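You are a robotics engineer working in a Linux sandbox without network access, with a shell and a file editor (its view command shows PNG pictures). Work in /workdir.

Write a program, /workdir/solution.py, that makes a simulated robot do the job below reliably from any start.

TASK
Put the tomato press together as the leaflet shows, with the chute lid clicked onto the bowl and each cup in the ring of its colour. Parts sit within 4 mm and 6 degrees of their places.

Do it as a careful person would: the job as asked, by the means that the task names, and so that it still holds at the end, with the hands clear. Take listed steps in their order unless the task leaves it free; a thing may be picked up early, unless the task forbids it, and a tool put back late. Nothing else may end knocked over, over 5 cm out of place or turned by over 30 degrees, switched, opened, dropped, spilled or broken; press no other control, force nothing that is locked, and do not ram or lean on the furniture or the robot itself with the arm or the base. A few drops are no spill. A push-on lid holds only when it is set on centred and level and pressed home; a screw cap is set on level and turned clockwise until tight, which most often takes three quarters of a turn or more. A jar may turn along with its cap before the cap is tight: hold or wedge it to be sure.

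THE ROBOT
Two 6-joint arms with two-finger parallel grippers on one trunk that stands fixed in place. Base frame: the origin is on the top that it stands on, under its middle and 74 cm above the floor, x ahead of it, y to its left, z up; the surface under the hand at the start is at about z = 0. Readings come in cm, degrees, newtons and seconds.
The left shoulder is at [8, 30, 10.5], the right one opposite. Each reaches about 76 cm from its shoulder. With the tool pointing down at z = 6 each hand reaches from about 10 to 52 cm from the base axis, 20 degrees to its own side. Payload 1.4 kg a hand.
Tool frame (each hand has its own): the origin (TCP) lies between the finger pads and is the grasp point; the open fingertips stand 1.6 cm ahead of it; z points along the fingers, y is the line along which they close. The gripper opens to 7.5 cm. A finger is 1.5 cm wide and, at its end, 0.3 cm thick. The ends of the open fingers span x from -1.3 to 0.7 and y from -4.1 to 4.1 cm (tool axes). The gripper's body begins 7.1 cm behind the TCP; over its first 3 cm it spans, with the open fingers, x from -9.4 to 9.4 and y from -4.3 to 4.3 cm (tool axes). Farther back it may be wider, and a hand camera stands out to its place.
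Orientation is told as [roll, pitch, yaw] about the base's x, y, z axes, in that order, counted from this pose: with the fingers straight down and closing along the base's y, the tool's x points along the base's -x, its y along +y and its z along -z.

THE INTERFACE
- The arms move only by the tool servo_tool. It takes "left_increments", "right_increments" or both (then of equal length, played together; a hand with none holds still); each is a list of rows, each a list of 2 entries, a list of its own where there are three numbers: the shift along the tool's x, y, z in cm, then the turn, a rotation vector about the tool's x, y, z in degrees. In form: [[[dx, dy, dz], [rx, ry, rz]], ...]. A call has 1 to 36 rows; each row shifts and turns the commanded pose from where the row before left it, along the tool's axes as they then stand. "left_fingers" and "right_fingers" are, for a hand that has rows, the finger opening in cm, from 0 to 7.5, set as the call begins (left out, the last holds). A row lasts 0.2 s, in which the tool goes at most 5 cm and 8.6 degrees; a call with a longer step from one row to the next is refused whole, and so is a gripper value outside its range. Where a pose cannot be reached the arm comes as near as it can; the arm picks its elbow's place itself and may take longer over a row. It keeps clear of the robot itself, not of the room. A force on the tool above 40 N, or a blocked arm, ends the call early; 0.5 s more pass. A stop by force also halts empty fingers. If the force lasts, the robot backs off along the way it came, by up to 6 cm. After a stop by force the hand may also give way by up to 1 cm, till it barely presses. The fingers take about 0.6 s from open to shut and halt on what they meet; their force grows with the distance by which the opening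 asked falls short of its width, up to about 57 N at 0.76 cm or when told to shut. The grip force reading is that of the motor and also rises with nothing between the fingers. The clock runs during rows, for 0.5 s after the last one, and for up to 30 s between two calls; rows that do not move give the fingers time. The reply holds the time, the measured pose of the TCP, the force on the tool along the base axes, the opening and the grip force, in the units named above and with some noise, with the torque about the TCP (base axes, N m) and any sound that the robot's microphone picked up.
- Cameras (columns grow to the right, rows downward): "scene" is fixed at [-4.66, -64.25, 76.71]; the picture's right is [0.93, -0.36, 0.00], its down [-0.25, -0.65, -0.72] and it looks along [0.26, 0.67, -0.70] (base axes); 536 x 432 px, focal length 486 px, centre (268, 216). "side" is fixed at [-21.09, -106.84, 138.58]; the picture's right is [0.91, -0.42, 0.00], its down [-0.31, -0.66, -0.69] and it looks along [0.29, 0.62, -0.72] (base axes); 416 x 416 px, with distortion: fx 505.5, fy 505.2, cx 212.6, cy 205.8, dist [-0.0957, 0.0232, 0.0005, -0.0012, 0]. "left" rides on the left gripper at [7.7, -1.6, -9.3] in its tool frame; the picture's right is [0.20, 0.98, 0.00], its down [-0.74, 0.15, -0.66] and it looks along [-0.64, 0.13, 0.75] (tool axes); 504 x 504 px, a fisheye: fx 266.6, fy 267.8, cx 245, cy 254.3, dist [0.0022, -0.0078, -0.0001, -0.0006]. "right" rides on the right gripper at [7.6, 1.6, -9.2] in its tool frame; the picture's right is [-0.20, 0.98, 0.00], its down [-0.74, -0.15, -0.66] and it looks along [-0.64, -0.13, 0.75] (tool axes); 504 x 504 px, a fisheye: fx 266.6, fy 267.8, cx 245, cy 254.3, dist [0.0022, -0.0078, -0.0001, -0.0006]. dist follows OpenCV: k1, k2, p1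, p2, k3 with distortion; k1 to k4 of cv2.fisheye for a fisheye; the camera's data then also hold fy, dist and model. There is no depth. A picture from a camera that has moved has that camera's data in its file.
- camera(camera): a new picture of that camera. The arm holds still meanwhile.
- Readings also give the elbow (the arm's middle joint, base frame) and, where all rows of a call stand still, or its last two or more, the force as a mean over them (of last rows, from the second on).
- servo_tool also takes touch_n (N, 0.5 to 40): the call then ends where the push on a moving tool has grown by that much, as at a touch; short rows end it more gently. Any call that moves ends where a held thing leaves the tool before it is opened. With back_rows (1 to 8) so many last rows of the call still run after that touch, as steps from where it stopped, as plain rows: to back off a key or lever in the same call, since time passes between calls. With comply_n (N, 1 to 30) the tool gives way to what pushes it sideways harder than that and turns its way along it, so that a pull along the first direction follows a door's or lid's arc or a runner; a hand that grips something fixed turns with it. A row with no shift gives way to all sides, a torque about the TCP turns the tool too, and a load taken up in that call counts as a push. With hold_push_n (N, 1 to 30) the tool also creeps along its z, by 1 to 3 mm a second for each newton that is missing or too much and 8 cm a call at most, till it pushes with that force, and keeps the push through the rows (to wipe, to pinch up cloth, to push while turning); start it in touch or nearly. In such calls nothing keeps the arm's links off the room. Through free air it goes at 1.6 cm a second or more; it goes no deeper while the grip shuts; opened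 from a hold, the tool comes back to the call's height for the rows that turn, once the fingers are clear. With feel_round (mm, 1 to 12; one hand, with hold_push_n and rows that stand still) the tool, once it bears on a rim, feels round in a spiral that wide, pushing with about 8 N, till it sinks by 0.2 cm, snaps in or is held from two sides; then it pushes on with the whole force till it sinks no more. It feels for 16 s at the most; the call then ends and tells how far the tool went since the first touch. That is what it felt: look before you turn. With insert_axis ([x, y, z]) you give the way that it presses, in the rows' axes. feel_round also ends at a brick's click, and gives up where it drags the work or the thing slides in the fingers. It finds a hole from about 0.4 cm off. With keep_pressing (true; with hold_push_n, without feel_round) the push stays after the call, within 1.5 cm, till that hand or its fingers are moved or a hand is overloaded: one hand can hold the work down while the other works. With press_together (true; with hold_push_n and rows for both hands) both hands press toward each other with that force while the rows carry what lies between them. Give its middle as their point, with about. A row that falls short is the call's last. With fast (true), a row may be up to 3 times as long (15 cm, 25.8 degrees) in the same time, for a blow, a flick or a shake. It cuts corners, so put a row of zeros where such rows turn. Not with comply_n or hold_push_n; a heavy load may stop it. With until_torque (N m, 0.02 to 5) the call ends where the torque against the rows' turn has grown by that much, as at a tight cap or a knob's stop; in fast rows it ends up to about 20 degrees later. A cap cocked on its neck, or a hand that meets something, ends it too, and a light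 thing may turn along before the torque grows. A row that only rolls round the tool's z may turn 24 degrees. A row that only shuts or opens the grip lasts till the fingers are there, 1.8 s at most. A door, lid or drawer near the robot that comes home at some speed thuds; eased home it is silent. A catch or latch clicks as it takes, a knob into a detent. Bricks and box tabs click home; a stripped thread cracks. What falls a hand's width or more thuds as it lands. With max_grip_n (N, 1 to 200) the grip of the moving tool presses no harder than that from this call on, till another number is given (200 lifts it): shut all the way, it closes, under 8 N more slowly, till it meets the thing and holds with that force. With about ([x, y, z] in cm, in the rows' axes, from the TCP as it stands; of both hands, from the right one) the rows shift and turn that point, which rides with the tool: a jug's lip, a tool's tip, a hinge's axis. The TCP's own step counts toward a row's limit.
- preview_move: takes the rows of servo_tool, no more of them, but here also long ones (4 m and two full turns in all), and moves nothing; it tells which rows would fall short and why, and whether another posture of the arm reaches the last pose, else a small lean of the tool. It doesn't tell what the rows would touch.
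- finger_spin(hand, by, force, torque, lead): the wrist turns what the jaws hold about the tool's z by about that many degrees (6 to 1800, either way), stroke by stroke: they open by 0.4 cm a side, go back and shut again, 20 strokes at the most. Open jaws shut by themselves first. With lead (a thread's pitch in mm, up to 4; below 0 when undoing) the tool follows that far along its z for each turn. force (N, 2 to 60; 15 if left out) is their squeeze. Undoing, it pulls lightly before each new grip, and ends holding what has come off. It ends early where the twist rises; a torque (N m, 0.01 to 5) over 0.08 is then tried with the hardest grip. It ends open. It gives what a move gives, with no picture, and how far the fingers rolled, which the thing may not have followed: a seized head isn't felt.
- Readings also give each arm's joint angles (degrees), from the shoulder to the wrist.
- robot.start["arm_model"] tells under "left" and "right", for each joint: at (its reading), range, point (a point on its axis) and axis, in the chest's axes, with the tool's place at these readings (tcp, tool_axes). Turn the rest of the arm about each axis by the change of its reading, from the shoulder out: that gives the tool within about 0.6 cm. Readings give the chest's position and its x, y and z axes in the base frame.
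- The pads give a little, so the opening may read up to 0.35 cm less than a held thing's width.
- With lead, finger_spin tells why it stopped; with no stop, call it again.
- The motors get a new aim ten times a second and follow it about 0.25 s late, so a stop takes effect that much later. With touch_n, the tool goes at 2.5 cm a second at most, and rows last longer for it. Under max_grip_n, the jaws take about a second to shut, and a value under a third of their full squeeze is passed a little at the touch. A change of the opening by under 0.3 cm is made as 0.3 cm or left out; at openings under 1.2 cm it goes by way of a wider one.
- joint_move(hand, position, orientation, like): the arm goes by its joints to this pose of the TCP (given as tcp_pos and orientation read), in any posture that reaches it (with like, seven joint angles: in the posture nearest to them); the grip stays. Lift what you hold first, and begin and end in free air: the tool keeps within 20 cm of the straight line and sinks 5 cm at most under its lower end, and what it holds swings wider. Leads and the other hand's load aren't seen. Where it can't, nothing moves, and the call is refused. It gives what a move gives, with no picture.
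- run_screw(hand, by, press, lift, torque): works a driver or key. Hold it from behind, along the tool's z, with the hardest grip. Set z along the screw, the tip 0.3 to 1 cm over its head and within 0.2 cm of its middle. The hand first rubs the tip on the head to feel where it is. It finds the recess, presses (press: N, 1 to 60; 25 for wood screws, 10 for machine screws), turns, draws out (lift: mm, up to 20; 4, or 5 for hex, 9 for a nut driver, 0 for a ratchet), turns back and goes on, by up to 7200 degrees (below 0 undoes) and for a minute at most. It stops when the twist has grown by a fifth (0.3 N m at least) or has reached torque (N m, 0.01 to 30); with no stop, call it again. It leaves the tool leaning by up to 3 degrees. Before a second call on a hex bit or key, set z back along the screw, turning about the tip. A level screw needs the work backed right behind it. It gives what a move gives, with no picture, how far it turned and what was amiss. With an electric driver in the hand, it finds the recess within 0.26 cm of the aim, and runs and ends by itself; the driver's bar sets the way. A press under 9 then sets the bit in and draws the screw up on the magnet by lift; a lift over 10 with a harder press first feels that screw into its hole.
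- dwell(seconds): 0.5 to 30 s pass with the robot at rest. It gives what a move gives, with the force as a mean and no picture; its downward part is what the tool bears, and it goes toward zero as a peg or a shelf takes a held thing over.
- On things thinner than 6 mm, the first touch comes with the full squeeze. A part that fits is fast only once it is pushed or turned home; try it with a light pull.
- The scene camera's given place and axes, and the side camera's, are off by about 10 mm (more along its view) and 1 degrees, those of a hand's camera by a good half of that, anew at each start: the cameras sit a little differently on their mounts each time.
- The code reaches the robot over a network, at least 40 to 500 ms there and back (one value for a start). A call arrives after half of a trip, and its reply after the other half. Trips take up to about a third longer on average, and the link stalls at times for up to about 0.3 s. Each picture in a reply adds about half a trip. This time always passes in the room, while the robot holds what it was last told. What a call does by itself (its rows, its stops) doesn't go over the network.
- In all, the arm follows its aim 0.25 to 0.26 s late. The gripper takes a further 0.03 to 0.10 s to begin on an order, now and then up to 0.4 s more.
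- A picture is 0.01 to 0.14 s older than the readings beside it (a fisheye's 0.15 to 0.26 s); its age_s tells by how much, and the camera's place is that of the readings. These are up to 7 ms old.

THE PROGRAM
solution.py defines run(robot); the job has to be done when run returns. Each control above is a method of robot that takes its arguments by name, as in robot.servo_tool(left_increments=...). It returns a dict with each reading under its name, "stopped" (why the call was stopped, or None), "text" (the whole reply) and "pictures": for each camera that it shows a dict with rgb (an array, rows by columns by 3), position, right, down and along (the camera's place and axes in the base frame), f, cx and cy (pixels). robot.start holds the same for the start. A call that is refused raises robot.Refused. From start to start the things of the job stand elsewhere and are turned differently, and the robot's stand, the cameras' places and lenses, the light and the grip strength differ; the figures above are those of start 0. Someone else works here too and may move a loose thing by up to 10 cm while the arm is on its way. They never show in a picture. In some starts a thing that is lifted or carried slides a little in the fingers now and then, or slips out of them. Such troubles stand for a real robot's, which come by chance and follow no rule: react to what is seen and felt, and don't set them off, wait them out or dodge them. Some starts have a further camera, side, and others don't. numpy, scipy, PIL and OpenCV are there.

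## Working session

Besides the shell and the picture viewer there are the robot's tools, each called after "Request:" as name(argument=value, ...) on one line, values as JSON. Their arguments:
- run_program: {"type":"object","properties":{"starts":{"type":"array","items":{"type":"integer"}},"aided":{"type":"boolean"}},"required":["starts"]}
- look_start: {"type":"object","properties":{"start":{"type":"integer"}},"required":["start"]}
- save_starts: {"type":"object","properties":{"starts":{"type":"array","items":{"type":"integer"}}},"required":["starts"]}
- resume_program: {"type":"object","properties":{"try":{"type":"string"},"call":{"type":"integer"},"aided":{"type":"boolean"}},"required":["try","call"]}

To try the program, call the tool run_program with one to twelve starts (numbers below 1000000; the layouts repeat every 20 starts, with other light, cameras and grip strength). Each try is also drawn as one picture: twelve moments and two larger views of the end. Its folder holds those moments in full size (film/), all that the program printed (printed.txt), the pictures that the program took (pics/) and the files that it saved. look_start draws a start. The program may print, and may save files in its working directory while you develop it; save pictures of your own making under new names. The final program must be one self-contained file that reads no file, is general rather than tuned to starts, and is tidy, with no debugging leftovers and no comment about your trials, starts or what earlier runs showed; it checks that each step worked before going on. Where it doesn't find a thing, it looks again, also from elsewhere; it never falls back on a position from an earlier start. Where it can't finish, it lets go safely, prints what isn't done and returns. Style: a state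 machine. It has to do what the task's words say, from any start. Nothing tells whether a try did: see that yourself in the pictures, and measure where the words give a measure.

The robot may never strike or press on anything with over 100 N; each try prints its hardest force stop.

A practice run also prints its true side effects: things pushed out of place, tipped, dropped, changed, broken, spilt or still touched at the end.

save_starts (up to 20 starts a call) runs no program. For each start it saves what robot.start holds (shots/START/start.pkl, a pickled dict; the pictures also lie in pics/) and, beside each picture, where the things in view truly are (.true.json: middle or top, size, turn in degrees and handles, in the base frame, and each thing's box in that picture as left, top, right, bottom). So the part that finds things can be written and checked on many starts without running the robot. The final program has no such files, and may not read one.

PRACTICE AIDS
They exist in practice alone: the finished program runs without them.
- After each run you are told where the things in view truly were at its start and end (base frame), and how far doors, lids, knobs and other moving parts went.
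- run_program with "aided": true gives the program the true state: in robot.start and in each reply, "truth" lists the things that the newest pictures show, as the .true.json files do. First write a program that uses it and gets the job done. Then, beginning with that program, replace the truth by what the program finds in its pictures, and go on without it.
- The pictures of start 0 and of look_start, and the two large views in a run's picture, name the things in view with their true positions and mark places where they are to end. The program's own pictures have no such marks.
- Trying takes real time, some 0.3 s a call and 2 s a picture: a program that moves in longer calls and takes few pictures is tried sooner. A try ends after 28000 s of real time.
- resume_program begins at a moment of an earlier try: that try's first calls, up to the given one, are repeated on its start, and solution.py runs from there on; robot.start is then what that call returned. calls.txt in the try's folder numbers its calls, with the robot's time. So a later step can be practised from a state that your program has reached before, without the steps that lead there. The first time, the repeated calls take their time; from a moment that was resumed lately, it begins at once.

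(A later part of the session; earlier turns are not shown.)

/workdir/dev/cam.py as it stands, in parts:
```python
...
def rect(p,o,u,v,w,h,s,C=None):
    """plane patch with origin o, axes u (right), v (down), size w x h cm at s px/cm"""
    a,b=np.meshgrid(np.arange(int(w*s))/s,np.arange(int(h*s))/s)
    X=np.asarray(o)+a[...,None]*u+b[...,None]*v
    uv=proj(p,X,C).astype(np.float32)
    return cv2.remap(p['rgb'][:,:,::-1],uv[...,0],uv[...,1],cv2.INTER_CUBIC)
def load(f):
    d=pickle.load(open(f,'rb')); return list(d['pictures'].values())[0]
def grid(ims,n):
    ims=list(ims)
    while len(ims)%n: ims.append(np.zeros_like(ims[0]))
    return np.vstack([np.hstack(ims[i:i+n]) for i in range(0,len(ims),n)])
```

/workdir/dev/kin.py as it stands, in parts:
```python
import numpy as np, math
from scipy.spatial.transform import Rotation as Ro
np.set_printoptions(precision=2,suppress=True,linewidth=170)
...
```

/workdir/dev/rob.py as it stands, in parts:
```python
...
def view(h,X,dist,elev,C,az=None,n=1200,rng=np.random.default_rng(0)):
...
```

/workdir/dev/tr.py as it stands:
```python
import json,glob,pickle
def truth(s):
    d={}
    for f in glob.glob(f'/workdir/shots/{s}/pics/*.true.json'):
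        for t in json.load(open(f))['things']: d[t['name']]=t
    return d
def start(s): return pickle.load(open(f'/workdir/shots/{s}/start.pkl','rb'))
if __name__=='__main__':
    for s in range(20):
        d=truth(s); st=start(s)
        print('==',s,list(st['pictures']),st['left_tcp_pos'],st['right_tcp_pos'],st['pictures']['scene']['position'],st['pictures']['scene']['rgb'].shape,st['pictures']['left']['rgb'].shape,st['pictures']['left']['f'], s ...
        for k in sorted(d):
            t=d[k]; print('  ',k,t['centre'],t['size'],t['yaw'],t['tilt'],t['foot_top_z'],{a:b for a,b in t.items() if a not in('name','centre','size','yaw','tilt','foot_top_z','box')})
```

View /workdir/out/a.png

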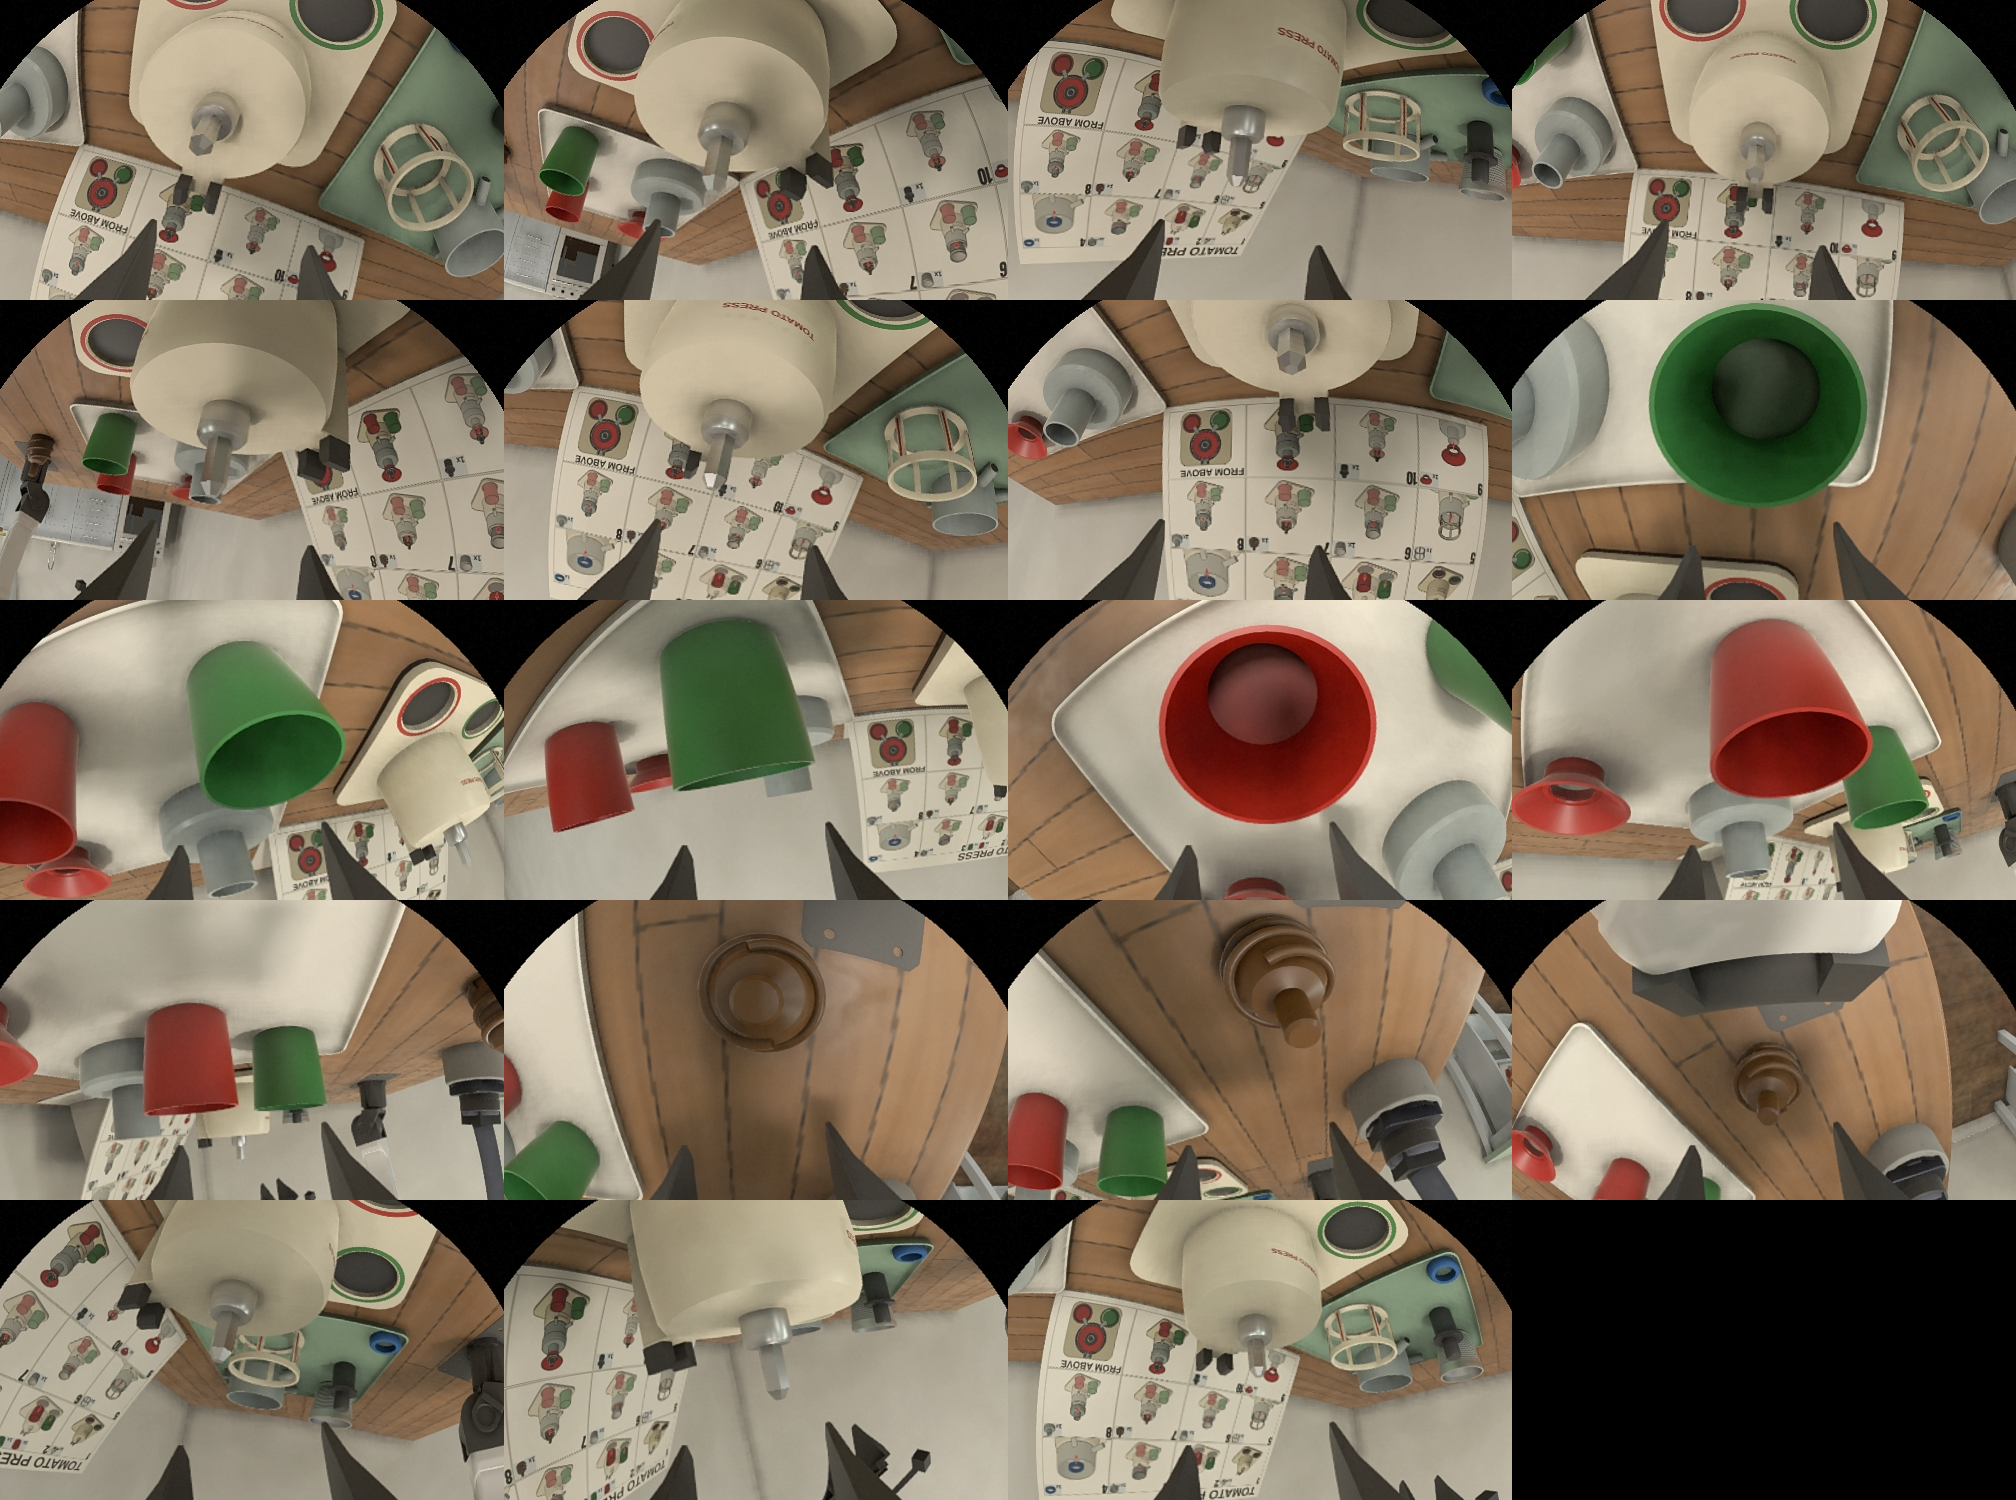

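```bash
mkdir -p /workdir/src; cd /workdir; cat > src/a_geom.py <<'E'
import math

import cv2
import numpy as np
from scipy.spatial.transform import Rotation

# ---------------------------------------------------------------- geometry (cm, degrees)

UP = np.array([0.0, 0.0, 1.0])
TOOL_DOWN = np.diag([-1.0, 1.0, -1.0])


def unit(v):
    v = np.asarray(v, float)
    return v / (np.linalg.norm(v, axis=-1, keepdims=True) + 1e-12)


def rot(v):
    """Rotation matrix of a rotation vector."""
    return cv2.Rodrigues(np.radians(np.asarray(v, float)))[0]


def rotvec(R):
    return np.degrees(Rotation.from_matrix(R[:3, :3]).as_rotvec())


def rot_x(a):
    return rot([a, 0, 0])


def rot_y(a):
    return rot([0, a, 0])


def rot_z(a):
    return rot([0, 0, a])


def pose(R=None, p=(0, 0, 0)):
    M = np.eye(4)
    if R is not None:
        M[:3, :3] = R
    M[:3, 3] = p
    return M


def shift(x, y, z):
    return pose(None, (x, y, z))


def inv(M):
    return pose(M[:3, :3].T, -M[:3, :3].T @ M[:3, 3])


def apply(M, points):
    return np.asarray(points, float) @ M[:3, :3].T + M[:3, 3]


def wrap(a):
    return (a + 180.0) % 360.0 - 180.0


def heading(v):
    return math.degrees(math.atan2(v[1], v[0]))


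def angle_between(a, b):
    return math.degrees(math.acos(np.clip(unit(a) @ unit(b), -1, 1)))


def turn_onto(a, b):
    """The least rotation that takes direction a to direction b."""
    return rot(unit(np.cross(a, b)) * angle_between(a, b))


def tilt_of(M):
    return angle_between(M[:3, 2], UP)


def nudge(M, d):
    """M moved in its own axes by a shift d[:3] and a turn d[3:]."""
    return M @ pose(rot(d[3:]), d[:3])


def gap(A, B):
    """The nudge that takes A to B."""
    D = inv(A) @ B
    return np.r_[D[:3, 3], rotvec(D)]


def blend(A, B, s):
    turn = rotvec(A[:3, :3].T @ B[:3, :3])
    return pose(A[:3, :3] @ rot(turn * s), (1 - s) * A[:3, 3] + s * B[:3, 3])
E
cat > src/b_shapes.py <<'E'
# ---------------------------------------------------------------- solids and their visible edges

EDGE_STEP = 0.35
CREASE = math.cos(math.radians(35))


class Lathe:
    """A solid of revolution; its (r, z) profile runs anticlockwise and is closed."""

    def __init__(self, profile, frame=None, soft=(), drawn=True):
        self.frame = np.eye(4) if frame is None else frame
        self.drawn = drawn
        self.a = np.array(profile, float)
        self.b = np.roll(self.a, -1, 0)
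        along = unit(self.b - self.a)
        self.normal = np.c_[along[:, 1], -along[:, 0]]
        before = np.roll(self.normal, 1, 0)
        sharp = (before * self.normal).sum(1) < CREASE
        sharp[list(soft)] = False
        convex = before[:, 0] * self.normal[:, 1] - before[:, 1] * self.normal[:, 0] > 0
        counts = [int(2 * np.pi * r / EDGE_STEP) + 8 if r > 0 else 0 for r in self.a[:, 0]]
        k = np.repeat(np.arange(len(counts)), counts)
        t = np.concatenate([np.arange(n) * 2 * np.pi / max(n, 1) for n in counts])
        self.rim_points, self.rim_tangents = self.revolve(self.a[k], t), self.revolve([[1, 0]], t + np.pi / 2)
        self.rim_faces = self.revolve(before[k], t), self.revolve(self.normal[k], t)
        self.rim_sharp, self.rim_convex = sharp[k], convex[k]
        lengths = np.linalg.norm(self.b - self.a, axis=1)
        counts = [int(d / EDGE_STEP) + 1 if n[0] > 0.05 else 0 for d, n in zip(lengths, self.normal)]
        k = np.repeat(np.arange(len(counts)), counts)
        s = np.concatenate([(np.arange(n) + 0.5) / max(n, 1) for n in counts])[:, None]
        self.side = (1 - s) * self.a[k] + s * self.b[k]
        self.side_normal, self.side_along = self.normal[k], along[k]
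        low, high = self.a[:, 1].min(), self.a[:, 1].max()
        self.middle = np.array([0, 0, (low + high) / 2])
        self.reach = math.hypot(self.a[:, 0].max(), (high - low) / 2)

    @staticmethod
    def revolve(rz, t):
        rz = np.asarray(rz, float)
        return np.c_[rz[:, 0] * np.cos(t), rz[:, 0] * np.sin(t), rz[:, 1] * np.ones_like(t)]

    def edges(self, eye):
        """Points, tangents, outward normals, which are edges, and which of those are outlines."""
        to_eye = eye - self.rim_points
        f0, f1 = ((n * to_eye).sum(1) > 0 for n in self.rim_faces)
        outline = (f0 != f1) & self.rim_convex
        out = [(self.rim_points, self.rim_tangents, unit(self.rim_faces[0] + self.rim_faces[1]),
                outline | (f0 & f1 & self.rim_sharp), outline)]
        n, p = self.side_normal, self.side
        c = (p[:, 0] - n[:, 1] * (eye[2] - p[:, 1]) / n[:, 0]) / (math.hypot(eye[0], eye[1]) + 1e-9)
        for sign in (-1, 1):
            t = math.atan2(eye[1], eye[0]) + sign * np.arccos(np.clip(c, -1, 1))
            there = np.abs(c) < 1
            out.append((self.revolve(p, t), self.revolve(self.side_along, t), self.revolve(n, t), there, there))
        return [np.concatenate(x) for x in zip(*out)]

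    def hit(self, eye, d):
        """Least t at which the rays eye + t d meet the solid."""
        keep = (self.a[:, 0] > 0) | (self.b[:, 0] > 0)
        a, b, n = self.a[keep], self.b[keep], self.normal[keep]
        nr2 = n[:, 0] ** 2
        g0, g1 = (n * a).sum(1) - n[:, 1] * eye[2], -n[:, 1] * d[:, 2:]
        dd, de, ee = (d[:, :2] ** 2).sum(1)[:, None], (d[:, :2] @ eye[:2])[:, None], eye[:2] @ eye[:2]
        A, B, C = nr2 * dd - g1 * g1, nr2 * de - g0 * g1, nr2 * ee - g0 * g0
        disc = np.where(nr2 < 1e-9, 0, B * B - A * C)
        root, span = np.sqrt(np.maximum(disc, 0)), b - a
        best = np.full(len(d), np.inf)
        for sign in (-1, 1):
            t = (-B + sign * root) / (A + 1e-14)
            r = np.sqrt(np.maximum(ee + t * (2 * de + t * dd), 0)) - a[:, 0]
            z = eye[2] + t * d[:, 2:] - a[:, 1]
            s = (r * span[:, 0] + z * span[:, 1]) / (span ** 2).sum(1)
            on = (disc >= 0) & (t > 0) & (s >= 0) & (s <= 1) & (np.abs(r * n[:, 0] + z * n[:, 1]) < 1e-3)
            best = np.minimum(best, np.where(on, t, np.inf).min(1))
        return best

    def skin(self, step):
        """Points on the surface, about step apart, and their normals."""
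        points, normals = [], []
        for a, b, n in zip(self.a, self.b, self.normal):
            m = int(np.linalg.norm(b - a) / step) + 1
            for s in (np.arange(m) + 0.5) / m:
                p = (1 - s) * a + s * b
                if p[0] > 0:
                    t = np.linspace(0, 2 * np.pi, int(2 * np.pi * p[0] / step) + 3, endpoint=False)
                    points.append(self.revolve([p], t))
                    normals.append(self.revolve([n], t))
        return np.concatenate(points), np.concatenate(normals)


class Hull:
    """The convex solid round some corners."""

    def __init__(self, corners, drawn=True):
        self.frame, self.drawn = np.eye(4), drawn
        self.corners = v = np.array(corners, float)
        hull = ConvexHull(v)
        eq = hull.equations
        self.planes = np.unique(eq.round(6), axis=0)
        lines = {}
        for f, (tri, near) in enumerate(zip(hull.simplices, hull.neighbors)):
            for k, g in enumerate(near):
                if eq[f, :3] @ eq[g, :3] < 0.99999:
                    lines[tuple(sorted(np.delete(tri, k)))] = (f, g)
        rows = []
        for (i, j), (f, g) in sorted(lines.items()):
            m = int(np.linalg.norm(v[j] - v[i]) / EDGE_STEP) + 1
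            rows += [np.r_[v[i] + (v[j] - v[i]) * (k + 0.5) / m, unit(v[j] - v[i]), eq[f, :3], eq[g, :3]]
                     for k in range(m)]
        self.points, self.tangents, self.n0, self.n1 = np.split(np.array(rows), 4, axis=1)
        self.middle = (v.min(0) + v.max(0)) / 2
        self.reach = np.linalg.norm(v - self.middle, axis=1).max()

    def edges(self, eye):
        f0, f1 = ((n * (eye - self.points)).sum(1) > 0 for n in (self.n0, self.n1))
        sharp = (self.n0 * self.n1).sum(1) < CREASE
        return self.points, self.tangents, unit(self.n0 + self.n1), (f0 != f1) | (f0 & f1 & sharp), f0 != f1

    def hit(self, eye, d):
        rate = d @ self.planes[:, :3].T + 1e-12
        t = -(self.planes[:, :3] @ eye + self.planes[:, 3]) / rate
        enter, leave = np.where(rate < 0, t, -np.inf).max(1), np.where(rate > 0, t, np.inf).min(1)
        return np.where((enter < leave) & (enter > 0), enter, np.inf)

    def skin(self, step):
        k = max(1, int(step / EDGE_STEP))
        return self.points[::k], unit(self.n0 + self.n1)[::k]


def box(x, y, z, frame=None, drawn=True):
    corners = [(a, b, c) for a in x for b in y for c in z]
    return Hull(corners if frame is None else apply(frame, corners), drawn)


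def first_hit(solids, M, eye, d):
    """Least t at which rays eye + t d meet the solids that stand at pose M."""
    best = np.full(len(d), np.inf)
    for solid in solids:
        F = inv(M @ solid.frame)
        e, v = apply(F, eye), d @ F[:3, :3].T
        near = np.linalg.norm(np.cross(solid.middle - e, v), axis=1) < solid.reach * np.linalg.norm(v, axis=1)
        if near.any():
            best[near] = np.minimum(best[near], solid.hit(e, v[near]))
    return best


def all_edges(solids, eye):
    out = []
    for solid in solids:
        if solid.drawn:
            F = solid.frame
            p, t, n, there, outline = solid.edges(apply(inv(F), eye))
            out.append((apply(F, p), t @ F[:3, :3].T, n @ F[:3, :3].T, there, outline))
    return [np.concatenate(x) for x in zip(*out)]
E
sed -i 's/^from scipy.spatial.transform import Rotation/from scipy.spatial import ConvexHull\nfrom scipy.spatial.transform import Rotation/' src/a_geom.py
cat > dev/prof.py <<'E'
import sys; sys.path.insert(0,'/workdir/dev')
from cam import *
from tr import truth
tr=truth(3)
L=[('004_start3/snap003','wiper cage',0,0),('004_start3/snap012','wiper cage',0,0),('004_start3/snap006','press bowl',.7,0),('004_start3/snap012','sieve basket',0,0),('004_start3/snap012','tomato pusher',0,0),('004_start3/snap022','feed funnel',0,0),('004_start3/snap025','chute lid',0,0),('005_start3/snap031','green skin cup',0,0),('005_start3/snap036','press auger',0,0),('005_start3/snap039','tomato press base',2.8,6)]
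ims=[]
for f,n,dx,z0 in L:
    p=load(glob.glob(f'/workdir/runs/{f}*')[0]); c=np.array(tr[n]['centre'])+[dx,0,0]; c[2]=tr[n]['foot_top_z'][0]+z0
    v=c-p['position']; v[2]=0; v=unit(v); u=np.array([v[1],-v[0],0]); s=25
    im=rect(p,c-8*u+[0,0,11.5],u,np.array([0,0,-1.]),16,15,s)
    im=(255*(im/255.)**.7).astype(np.uint8)
    for i in range(16):
        for j in range(15): cv2.circle(im,(i*s,int((j+.5)*s)),2 if (i==8 or j==11) else 1,(255,0,255),-1)
    ims.append(im)
cv2.imwrite('/workdir/out/a.png',grid(ims,5))
E
python3 dev/prof.py
```

```text
(no output)
```

View /workdir/out/a.png

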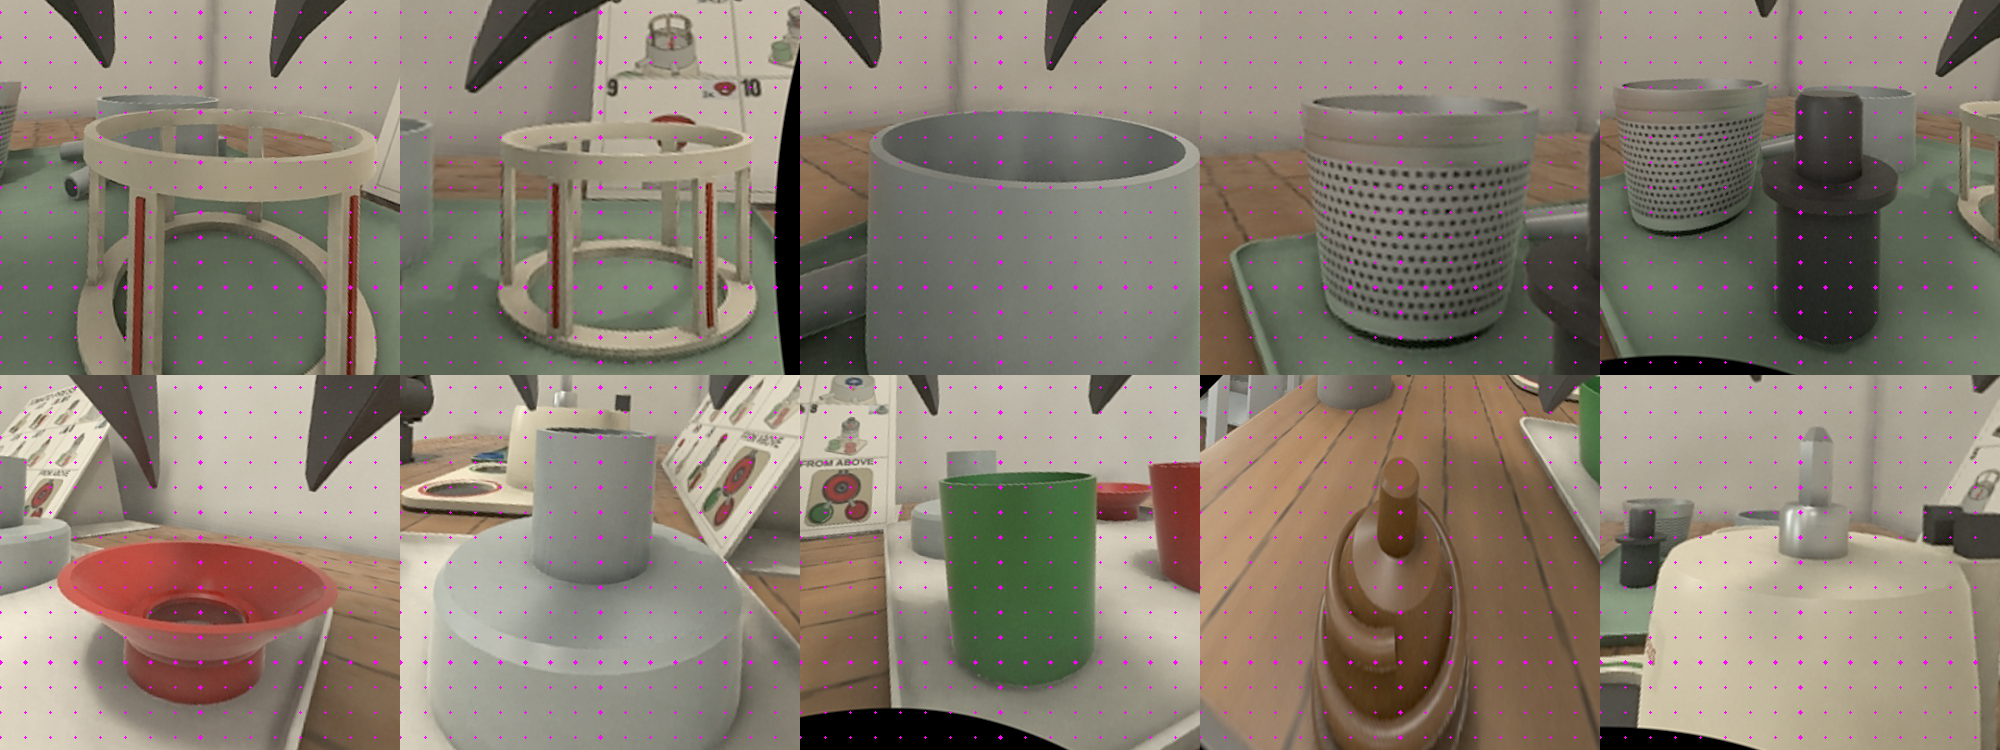

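```bash
cd /workdir; cat > src/c_vision.py <<'E'
# ---------------------------------------------------------------- pictures and model fitting

BINS = 8
BLURS = (4.0, 2.0, 1.0)
EDGE_FLOOR = 0.012
PIXEL_NOISE = 1.0


class View:
    """A picture with its lens, its edge maps and the camera's pose as far as it is known."""

    def __init__(self, picture):
        self.lens = picture
        self.rgb = np.ascontiguousarray(picture["rgb"])
        self.pose = pose(np.array([picture[k] for k in ("right", "down", "along")]).T, picture["position"])
        u, _, vt = np.linalg.svd(self.pose[:3, :3])
        self.pose[:3, :3] = u @ vt
        self.fisheye = picture.get("model") == "fisheye"
        self.size = np.array(self.rgb.shape[1::-1])
        self.usable = np.zeros(self.rgb.shape[:2], np.uint8)
        self.usable[3:-3, 3:-3] = 1
        if self.fisheye:
            y, x = np.indices(self.usable.shape)
            self.usable[np.hypot(x - picture["cx"], y - picture["cy"]) > 274] = 0
        self.smooth = cv2.GaussianBlur(self.rgb.astype(np.float32), (0, 0), 0.8)
        logs = np.log(self.smooth + 25)
        r, g, b = cv2.split(logs)
        features = cv2.merge([(r + g + b) / 3, (r - g) * 0.9, ((r + g) / 2 - b) * 0.9])
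        self.gx = cv2.Scharr(features, cv2.CV_32F, 1, 0) / 32
        self.gy = cv2.Scharr(features, cv2.CV_32F, 0, 1) / 32
        self.maps = None

    def project(self, points):
        """Pixels of points given in the camera's axes."""
        lens = self.lens
        x, y, z = np.moveaxis(points, -1, 0)
        if self.fisheye:
            r = np.hypot(x, y) + 1e-9
            t = np.arctan2(r, z)
            k, t2 = lens["dist"], np.minimum(t * t, 2.0)
            s = t * (1 + t2 * (k[0] + t2 * (k[1] + t2 * (k[2] + t2 * k[3])))) / r
            a, b = x * s, y * s
        else:
            a, b = x / np.maximum(z, 1e-3), y / np.maximum(z, 1e-3)
            if "dist" in lens:
                k, r2 = lens["dist"], np.minimum(a * a + b * b, 1.0)
                s = 1 + r2 * (k[0] + r2 * (k[1] + r2 * k[4]))
                a, b = a * s, b * s
        return np.stack([lens["cx"] + lens["f"] * a, lens["cy"] + lens.get("fy", lens["f"]) * b], -1) - 0.5

    def index(self, pixels):
        p = np.clip(np.rint(pixels), 0, self.size - 1).astype(int)
        return p[..., 1], p[..., 0]

    def edge_maps(self):
        """For each blur and each direction, how much of an edge lies across it at each pixel."""
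        if self.maps is None:
            xx, xy, yy = (self.gx ** 2).sum(2), (self.gx * self.gy).sum(2), (self.gy ** 2).sum(2)
            self.maps = np.zeros((len(BLURS), BINS) + xx.shape, np.float32)
            for k in range(BINS):
                c, s = math.cos(np.pi * k / BINS), math.sin(np.pi * k / BINS)
                across = np.maximum(c * c * xx + 2 * c * s * xy + s * s * yy, 0)
                e = np.maximum(across - 3 * (xx + yy - across), 0)
                e = e / (e + (1.5 * EDGE_FLOOR) ** 2) * self.usable
                wide = cv2.GaussianBlur(e, (0, 0), 7)
                for level, blur in enumerate(BLURS):
                    self.maps[level, k] = cv2.GaussianBlur(e, (0, 0), blur) - 0.6 * wide
        return self.maps

    def edges_across(self, pixels, normals, width):
        """Offsets and strengths (0 to 1) of the edges that lie across each normal."""
        k = np.arange(-width - 1, width + 1.1, 0.5)
        side = normals[:, ::-1] * [-1, 1]
        gx = gy = 0
        for t in (-1.5, 0, 1.5):
            at = ((pixels + t * side)[:, None] + k[:, None] * normals[:, None]).astype(np.float32)
            gx, gy = (s + cv2.remap(g, at, None, cv2.INTER_CUBIC) / 3 for s, g in ((gx, self.gx), (gy, self.gy)))
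        nx, ny = normals[:, 0, None, None], normals[:, 1, None, None]
        across, along = ((gx * nx + gy * ny) ** 2).sum(2), ((gy * nx - gx * ny) ** 2).sum(2)
        e = np.sqrt(across)
        left, mid, right = e[:, :-2], e[:, 1:-1], e[:, 2:]
        peak = (mid > left) & (mid >= right)
        offsets = k[1:-1] + np.where(peak, 0.25 * (left - right) / np.minimum(left - 2 * mid + right, -1e-9), 0)
        power = np.maximum(across - 3 * along, 0)[:, 1:-1]
        strength = peak * power / (power + EDGE_FLOOR ** 2)
        top = np.argsort(-strength, axis=1)[:, :4]
        return np.take_along_axis(offsets, top, 1), np.take_along_axis(strength, top, 1)


class Outline:
    """The edges that a view should show of some solids; all poses are in the camera's axes."""

    def __init__(self, view, solids, M, blockers=(), most=600):
        eye = inv(M)[:3, 3]
        p, t, n, there, outline = all_edges(solids, eye)
        self.ids = np.flatnonzero(there)
        self.whole = len(self.ids)
        seen = apply(M, p[self.ids])
        self.ids = self.ids[(view.usable[view.index(view.project(seen))] > 0) & (seen[:, 2] > 1)]
        self.ids = self.ids[::len(self.ids) // (3 * most) + 1]
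        lifted = apply(M, p[self.ids] + 0.04 * n[self.ids])
        free = first_hit(solids, M, np.zeros(3), lifted) > 1
        for others, at in blockers:
            free[free] = first_hit(others, at, np.zeros(3), lifted[free]) > 0.985
        self.ids = self.ids[free]
        if len(self.ids) > most:
            self.ids = self.ids[np.linspace(0, len(self.ids) - 1, most).astype(int)]
        self.points, self.outline = p[self.ids], outline[self.ids]
        seen = apply(M, self.points)
        self.pixels = view.project(seen)
        along = view.project(seen + 0.01 * t[self.ids] @ M[:3, :3].T) - self.pixels
        self.normals = unit(along)[:, ::-1] * [-1, 1]
        self.weight = np.clip(np.linalg.norm(along, axis=1) * 100 * EDGE_STEP / 5, 0.1, 1)
        self.weight *= np.where(self.outline, 1.0, 0.6)
        self.jacobian = np.stack([view.project(apply(nudge(M, d), self.points)) - self.pixels
                                  for d in np.eye(6) * 0.01], -1) * 100


class Fit:
    """A pose in the camera's axes, what the edges tell of it, and how well they agree with it."""

    def __init__(self, M, info=None, score=0.0, count=0.0, merit=-1e9):
        self.pose, self.score, self.count, self.merit = M, score, count, merit
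        self.info = np.zeros((6, 6)) if info is None else info
        self.pull = np.zeros(6)


def match(offsets, strength, expected, sigma):
    """Soft choice among edge candidates: the offset taken and the belief in it."""
    w = strength * np.exp(-0.5 * ((offsets - expected[:, None]) / sigma) ** 2)
    total = w.sum(1) + 1e-9
    return (w * offsets).sum(1) / total, total / (total + 0.15)


def refine(view, solids, prior, spread, start, blockers=(), widths=(2.5, 1.5, 1.0)):
    """Draws the edges of the solids onto those of the picture, from pose start.

    The prior pose holds within the covariance spread (of a nudge)."""
    M, stiffness, fit = start, np.linalg.inv(spread), Fit(start)
    for sigma in widths:
        o = Outline(view, solids, M, blockers)
        if len(o.ids) < 12:
            return Fit(M)
        offsets, strength = view.edges_across(o.pixels, o.normals, 2 * sigma + 1)
        J = np.einsum("ni,nij->nj", o.normals, o.jacobian)
        off, x = gap(prior, M), np.zeros(6)
        for s in sigma * np.array([1, 1, 0.85, 0.7, 0.7]):
            target, belief = match(offsets, strength, J @ x, s)
            w = belief * o.weight / PIXEL_NOISE ** 2
            info = J.T @ (J * w[:, None])
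            x = np.linalg.solve(info + stiffness, J.T @ (w * target) - stiffness @ off)
        M = nudge(M, x)
        agree = (strength * np.exp(-0.5 * ((offsets - (J @ x)[:, None]) / 1.0) ** 2)).max(1)
        count = o.weight.sum()
        score = agree @ o.weight / count
        fit = Fit(M, info, score, count, (score - 0.25) * count * 0.4 - 0.5 * (off + x) @ stiffness @ (off + x))
        fit.pull = J.T @ (w * (target - J @ x))
    return fit


def locate(view, solids, prior, spread, blockers=(), tries=3, swarm=1500):
    """Searches the poses round the prior for those whose edges fit the picture, and refines the best."""
    o = Outline(view, solids, prior, blockers, most=260)
    if len(o.ids) < 12:
        return Fit(prior)
    rng, root, maps = np.random.default_rng(0), np.linalg.cholesky(spread), view.edge_maps()
    J = (o.jacobian @ root).astype(np.float32)
    bins = np.rint(np.arctan2(o.normals[:, 1], o.normals[:, 0]) / np.pi * BINS).astype(int) % BINS
    across = np.einsum("ni,nij->nj", o.normals, J)
    sense = across.T @ across / len(across)
    x = np.r_[np.zeros((1, 6)), rng.normal(size=(2 * swarm, 6)) * 1.2]
    for level, pixels in ((0, 3.0), (0, 2.0), (1, 1.2), (1, 0.8), (2, 0.5), (2, 0.0)):
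        row, column = view.index(o.pixels + (x.astype(np.float32) @ J.reshape(-1, 6).T).reshape(len(x), -1, 2))
        value = maps[level][bins, row, column] @ o.weight * BLURS[level] ** 0.5 * 0.5 - 0.5 * (x * x).sum(1)
        order, kept = np.argsort(-value)[:400], []
        while len(order) and len(kept) < (16 if pixels else tries):
            kept.append(x[order[0]])
            d = x[order] - kept[-1]
            order = order[((d @ sense) * d).sum(1) > max(pixels, 1.5) ** 2]
        x = np.array(kept)
        if pixels:
            step = np.linalg.cholesky(np.linalg.inv(sense * 4 / pixels ** 2 + np.eye(6) * 4))
            x = np.r_[x, x[rng.integers(len(x), size=swarm // 2)] + rng.normal(size=(swarm // 2, 6)) @ step.T]
    fits = [refine(view, solids, prior, spread, nudge(prior, root @ v), blockers) for v in x]
    return max(fits, key=lambda f: f.merit)


def carry(spread, A, B):
    """The covariance of a nudge of B, where B rides with A and spread is that of a nudge of A."""
    J = carried(A, B)
    return J @ spread @ J.T


def carried(A, B):
    """How a nudge of A shows as a nudge of B."""
    D = inv(A) @ B
    J = np.kron(np.eye(2), D[:3, :3].T)
    J[:3, 3:] = D[:3, :3].T @ np.cross(np.eye(3), D[:3, 3]).T * np.pi / 180
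    return J


def sigmas(*values):
    return np.diag(np.square(values)).astype(float)
E
cat > dev/lib.py <<'E'
import sys,glob,pickle,time,json,os
sys.path.insert(0,'/workdir/dev')
for _f in sorted(glob.glob('/workdir/src/*.py')): exec(compile(open(_f).read(),_f,'exec'))
from tr import truth,start
np.set_printoptions(precision=2,suppress=True,linewidth=170)
def grid(ims,n):
    ims=list(ims)
    while len(ims)%n: ims.append(np.zeros_like(ims[0]))
    return np.vstack([np.hstack(ims[i:i+n]) for i in range(0,len(ims),n)])
def crop(view,pix,size=400,text='',box=None,gamma=.75):
    P=np.concatenate([p for p in pix if len(p)]) if box is None else np.array(box)
    c=(P.min(0)+P.max(0))/2; r=max((P.max(0)-P.min(0)).max()/2+12,25); s=size/2/r
    A=np.array([[s,0,size/2-s*c[0]],[0,s,size/2-s*c[1]]])
    im=cv2.warpAffine((255*(view.rgb[:,:,::-1]/255.)**gamma).astype(np.uint8),A,(size,size),flags=cv2.INTER_CUBIC)
    for p,col in zip(pix,[(255,0,255),(0,255,255),(255,255,0),(0,255,0)]*9):
        for u in p: cv2.circle(im,tuple(np.rint((A@[*u,1])*8).astype(int)),7,col,-1,cv2.LINE_AA,3)
    cv2.putText(im,text,(3,14),0,.45,(0,0,0),3); cv2.putText(im,text,(3,14),0,.45,(0,255,255),1)
    return im
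E
cat > dev/pm.py <<'E'
from lib import *
D0=dict(
cup=dict(rt=3.2,rb=2.95,w=.2,f=.3,h=7.0),
bowl=dict(r=5.5,w=.3,h=6.2,f=.5,hole=1.3,sa=35.,sr=.65,sz=1.6,sl=8.8,st=10.,oy=.7,ch=.3),
seal=dict(r=2.2,ri=1.45,h=1.2),
cage=dict(r=5.05,ri=4.62,h=6.4,t=1.0,rb=5.05,rbi=3.9,hb=.4,bo=4.9,bi=4.6,bw=.45,ph=0.),
sieve=dict(r=4.45,ri=4.05,h=7.6,band=1.0,r2=4.3,r3=3.6,z3=.8,fo=3.2,fi=2.5),
pusher=dict(r=1.8,z1=4.6,z2=5.1,rf=2.55,rk=1.2,h=7.9,ch=.25),
funnel=dict(rn=2.8,rni=2.5,zn=1.4,r=5.4,w=.35,h=3.6,rl=2.1,rl2=2.6,zl=1.5),
lid=dict(r=5.9,z1=3.0,r2=5.5,z2=3.4,rc=2.3,rci=2.0,z3=3.6,h=8.5),
auger=dict(rb=2.4,r1=1.8,z1=4.4,r2=.8,z2=5.3,rp=.7,h=7.4,rf=2.85,zf=.8,rf2=2.4,zf2=3.4),
base=dict(oy=2.8,rb=6.8,rt=6.0,zt=8.6,rt2=5.6,h=9.3,rc=1.2,zc=11.3,rs=.62,zs=14.2,rtip=.35,ztip=15.,hp=1.6,cx=5.6,cy=-9.3,ro=3.85,ri=3.45,rp=3.05,dp=.5,px=10.5,py=11.,cr=2.5,kx0=.6,kx1=1.4,ky0=6.2,ky1=8.2,kz0=9.3,kz1=11.,zf=.4),
)
def prism(poly,z0,z1): return Hull([(x,y,z) for x,y in poly for z in (z0,z1)])
def build(n,d):
    g=type('G',(),d)
    if n=='cup': return [Lathe([(0,0),(g.rb-.15,0),(g.rb,.15),(g.rt,g.h),(g.rt-g.w,g.h),(g.rb-g.w,g.f),(0,g.f)],soft=(1,2))]
    if n=='bowl':
        O=shift(0,g.oy,0)
        S=[Lathe([(g.hole,0),(g.r-g.ch,0),(g.r,g.ch),(g.r,g.h),(g.r-g.w,g.h),(g.r-g.w,g.f),(g.hole,g.f)],O,soft=(1,2))]
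        for s in (-1,1):
            F=O@pose(rot_z(-90+s*g.sa))@pose(rot_y(90+g.st),(5.4,0,g.sz))
            S.append(Lathe([(0,0),(g.sr,0),(g.sr,g.sl-5.4),(0,g.sl-5.4)],F,soft=(1,)))
        return S
    if n=='seal': return [Lathe([(g.ri,0),(g.r,0),(g.r,g.h),(g.ri,g.h)])]
    if n=='cage':
        S=[Lathe([(g.ri,g.h-g.t),(g.r,g.h-g.t),(g.r,g.h),(g.ri,g.h)]),Lathe([(g.rbi,0),(g.rb,0),(g.rb,g.hb),(g.rbi,g.hb)])]
        return S+[box((g.bi,g.bo),(-g.bw,g.bw),(g.hb,g.h-g.t),pose(rot_z(g.ph+72*k))) for k in range(5)]
    if n=='sieve': return [Lathe([(g.fi,0),(g.fo,0),(g.fo,g.z3),(g.r3,g.z3),(g.r2,g.h-g.band),(g.r,g.h-g.band),(g.r,g.h),(g.ri,g.h),(g.ri,g.h-g.band),(g.fo,g.z3+.01),(g.fi,g.z3+.01)],soft=(4,5))]
    if n=='pusher': return [Lathe([(0,0),(g.r-.3,0),(g.r,.3),(g.r,g.z1),(g.rf,g.z1),(g.rf,g.z2),(g.rk,g.z2),(g.rk,g.h-g.ch),(g.rk-g.ch,g.h),(0,g.h)],soft=(1,2,7,8))]
    if n=='funnel': return [Lathe([(g.rni,0),(g.rn,0),(g.rn,g.zn),(g.r,g.h),(g.r-g.w,g.h),(g.rl2,g.zl),(g.rl,g.zl),(g.rl,g.zl-.3),(g.rni,g.zl-.3)])]
    if n=='lid': return [Lathe([(g.r-.3,0),(g.r,0),(g.r,g.z1),(g.r2,g.z2),(g.rc,g.z3),(g.rc,g.h),(g.rci,g.h),(g.rci,g.z1),(g.r-.3,g.z1-.3)],soft=(2,3))]
    if n=='auger': return [Lathe([(0,0),(g.rb,0),(g.rf,g.zf),(g.rf2,g.zf2),(g.r1,g.z1),(g.r2,g.z2),(g.rp,g.z2+.01),(g.rp,g.h),(0,g.h)],soft=(1,2,3,5))]
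    if n=='base':
        O=shift(0,g.oy,0)
        S=[Lathe([(0,g.hp),(g.rb,g.hp),(g.rt,g.zt),(g.rt2,g.h),(g.rc,g.h),(g.rc,g.zc-.2),(g.rc-.2,g.zc),(g.rs,g.zc),(g.rs,g.zs),(g.rtip,g.ztip),(0,g.ztip)],O,soft=(2,3,5,6))]
        poly=[(sx*(g.px-g.cr)+g.cr*math.cos(a),sy*(g.py-g.cr)+g.cr*math.sin(a)) for k,(sx,sy) in enumerate([(1,1),(-1,1),(-1,-1),(1,-1)]) for a in np.radians(90*k+np.array([0,22.5,45,67.5,90]))]
        S.append(prism(poly,g.zf,g.hp))
        for s in (-1,1):
            F=O@shift(s*g.cx,g.cy,g.hp)
            S.append(Lathe([(g.ri,0),(g.ro,0),(g.ro,.02),(g.ri,.02)],F,soft=(0,1)))
            S.append(box((s*g.kx0,s*g.kx1),(g.ky0,g.ky1),(g.kz0,g.kz1),O))
        return S
KIND={'green skin cup':'cup','red sauce cup':'cup','press bowl':'bowl','shaft seal':'seal','wiper cage':'cage','sieve basket':'sieve','tomato pusher':'pusher','feed funnel':'funnel','chute lid':'lid','press auger':'auger','tomato press base':'base'}
def tpose(t): return pose(rot_z(t['yaw']),(*t['centre'][:2],t['foot_top_z'][0]))
def snaps():
    out=[]
    for f in sorted(glob.glob('/workdir/runs/00[45]_start3/snap*.pkl')):
        d=pickle.load(open(f,'rb')); tr=truth(3)
        if '005_start3' in f and int(f.split('snap')[1][:3])>=32: del tr['red sauce cup']
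        out.append((f[14:17]+'/'+f.split('snap')[1][:-4],d,tr))
    return out
E
cat > dev/t1.py <<'E'
from pm import *
D=pickle.load(open('/workdir/dev/dims.pkl','rb')) if os.path.exists('/workdir/dev/dims.pkl') else D0
ims=[]
S={k:build(k,D[k]) for k in D}
for tag,d,tr in snaps():
    if tag[:7] not in sys.argv[1:]: continue
    v=View(d['pictures'][d['hand']]); nm=[k for k in tr if k in KIND and k.endswith(tag.split('_')[1].replace('stair','base'))][0]
    M=inv(v.pose)@tpose(tr[nm]); sp=carry(sigmas(.8,.8,.8,2.5,2.5,2.5),np.eye(4),M)+sigmas(.1,.1,.1,.1,.1,20 if 'cage' in nm else .5)
    t=time.time(); f=locate(v,S[KIND[nm]],M,sp); print(tag,time.time()-t,f.score,f.count,gap(v.pose,tpose(tr[nm])@inv(f.pose)))
    ims.append(crop(v,[Outline(v,S[KIND[nm]],f.pose).pixels],330,tag))
cv2.imwrite('/workdir/out/a.png',grid(ims,6))
E
cd dev; python3 t1.py 004/001 004/002 004/004 004/005 004/007 004/008 004/011 004/013 004/020 004/022 004/023 004/025 005/001 005/004 005/005 005/030 005/035 005/036
```

```text
004/001_cage 0.7778396606445312 0.6154464157930107 419.1640606488428 [ 0.43 -0.44  0.26 -0.42  8.3  -9.45]
004/002_cage 0.49425315856933594 0.5449491925893774 498.8409756947892 [ 0.85 -0.4  -0.17 -0.73  0.6   0.46]
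004/004_bowl 0.3264729976654053 0.7397014640340672 286.454301798673 [ 0.55 -0.16  0.56  0.46 -1.07 -0.41]
004/005_bowl 0.45934534072875977 0.7858399076022364 292.5364770964924 [ 0.7  -0.69 -0.13 -1.29  2.05  0.4 ]
004/007_basket 0.42476534843444824 0.7151694356068761 240.41342291584488 [ 1.01  0.09  1.02  1.6  -0.54 -1.21]
004/008_basket 0.40138697624206543 0.7573005946965985 241.1706549084259 [ 1.03 -0.4   0.46 -0.94  1.11 -1.34]
004/011_pusher 0.3076601028442383 0.531558722152915 126.94999030958289 [ 0.8  -1.11 -0.08 -3.6   1.19  0.25]
004/013_seal 0.2986931800842285 0.6584873263483559 105.35440045072156 [ 0.67 -0.92 -0.15 -2.8   0.41 -0.26]
004/020_funnel 0.43875885009765625 0.7431709096137997 273.00546281527295 [-0.56 -1.03 -1.02 -2.21  1.12  1.02]
004/022_funnel 0.408689022064209 0.7166301732900785 245.589759246604 [-0.16 -0.33 -0.94 -2.14  0.53 -2.33]
004/023_lid 0.3910553455352783 0.597006850602581 199.9253636733863 [ 0.43 -0.98 -0.61 -1.24  0.08 -1.9 ]
004/025_lid 0.40270423889160156 0.6648896287780929 180.97976435570243 [-0.12 -0.39 -0.55  0.97  0.3  -3.52]
005/001_base 0.4354989528656006 0.5206977202921277 335.2406737935101 [ 1.17 -0.97  0.07 -0.34 -1.32 -0.33]
005/004_base 0.4917161464691162 0.5515586411264212 322.96385082544515 [ 0.51 -0.45  1.14  1.31 -0.53 -0.75]
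005/005_base 0.41903066635131836 0.50172244254122 277.37865817401797 [ 0.3  -1.52 -0.57 -2.77  1.37 -0.61]
005/030_cup 0.31917905807495117 0.6526186671198075 159.46547563544664 [ 0.46 -0.72 -0.31 -0.35  0.89 -1.42]
005/035_auger 0.27623748779296875 0.6914689858855108 75.59999999999998 [ 0.48 -0.02  0.42 -0.88 -0.76 -0.57]
005/036_auger 0.2561225891113281 0.7340222973423717 91.34032058797024 [ 0.69 -0.04  1.06  2.4  -1.83 -3.73]
```

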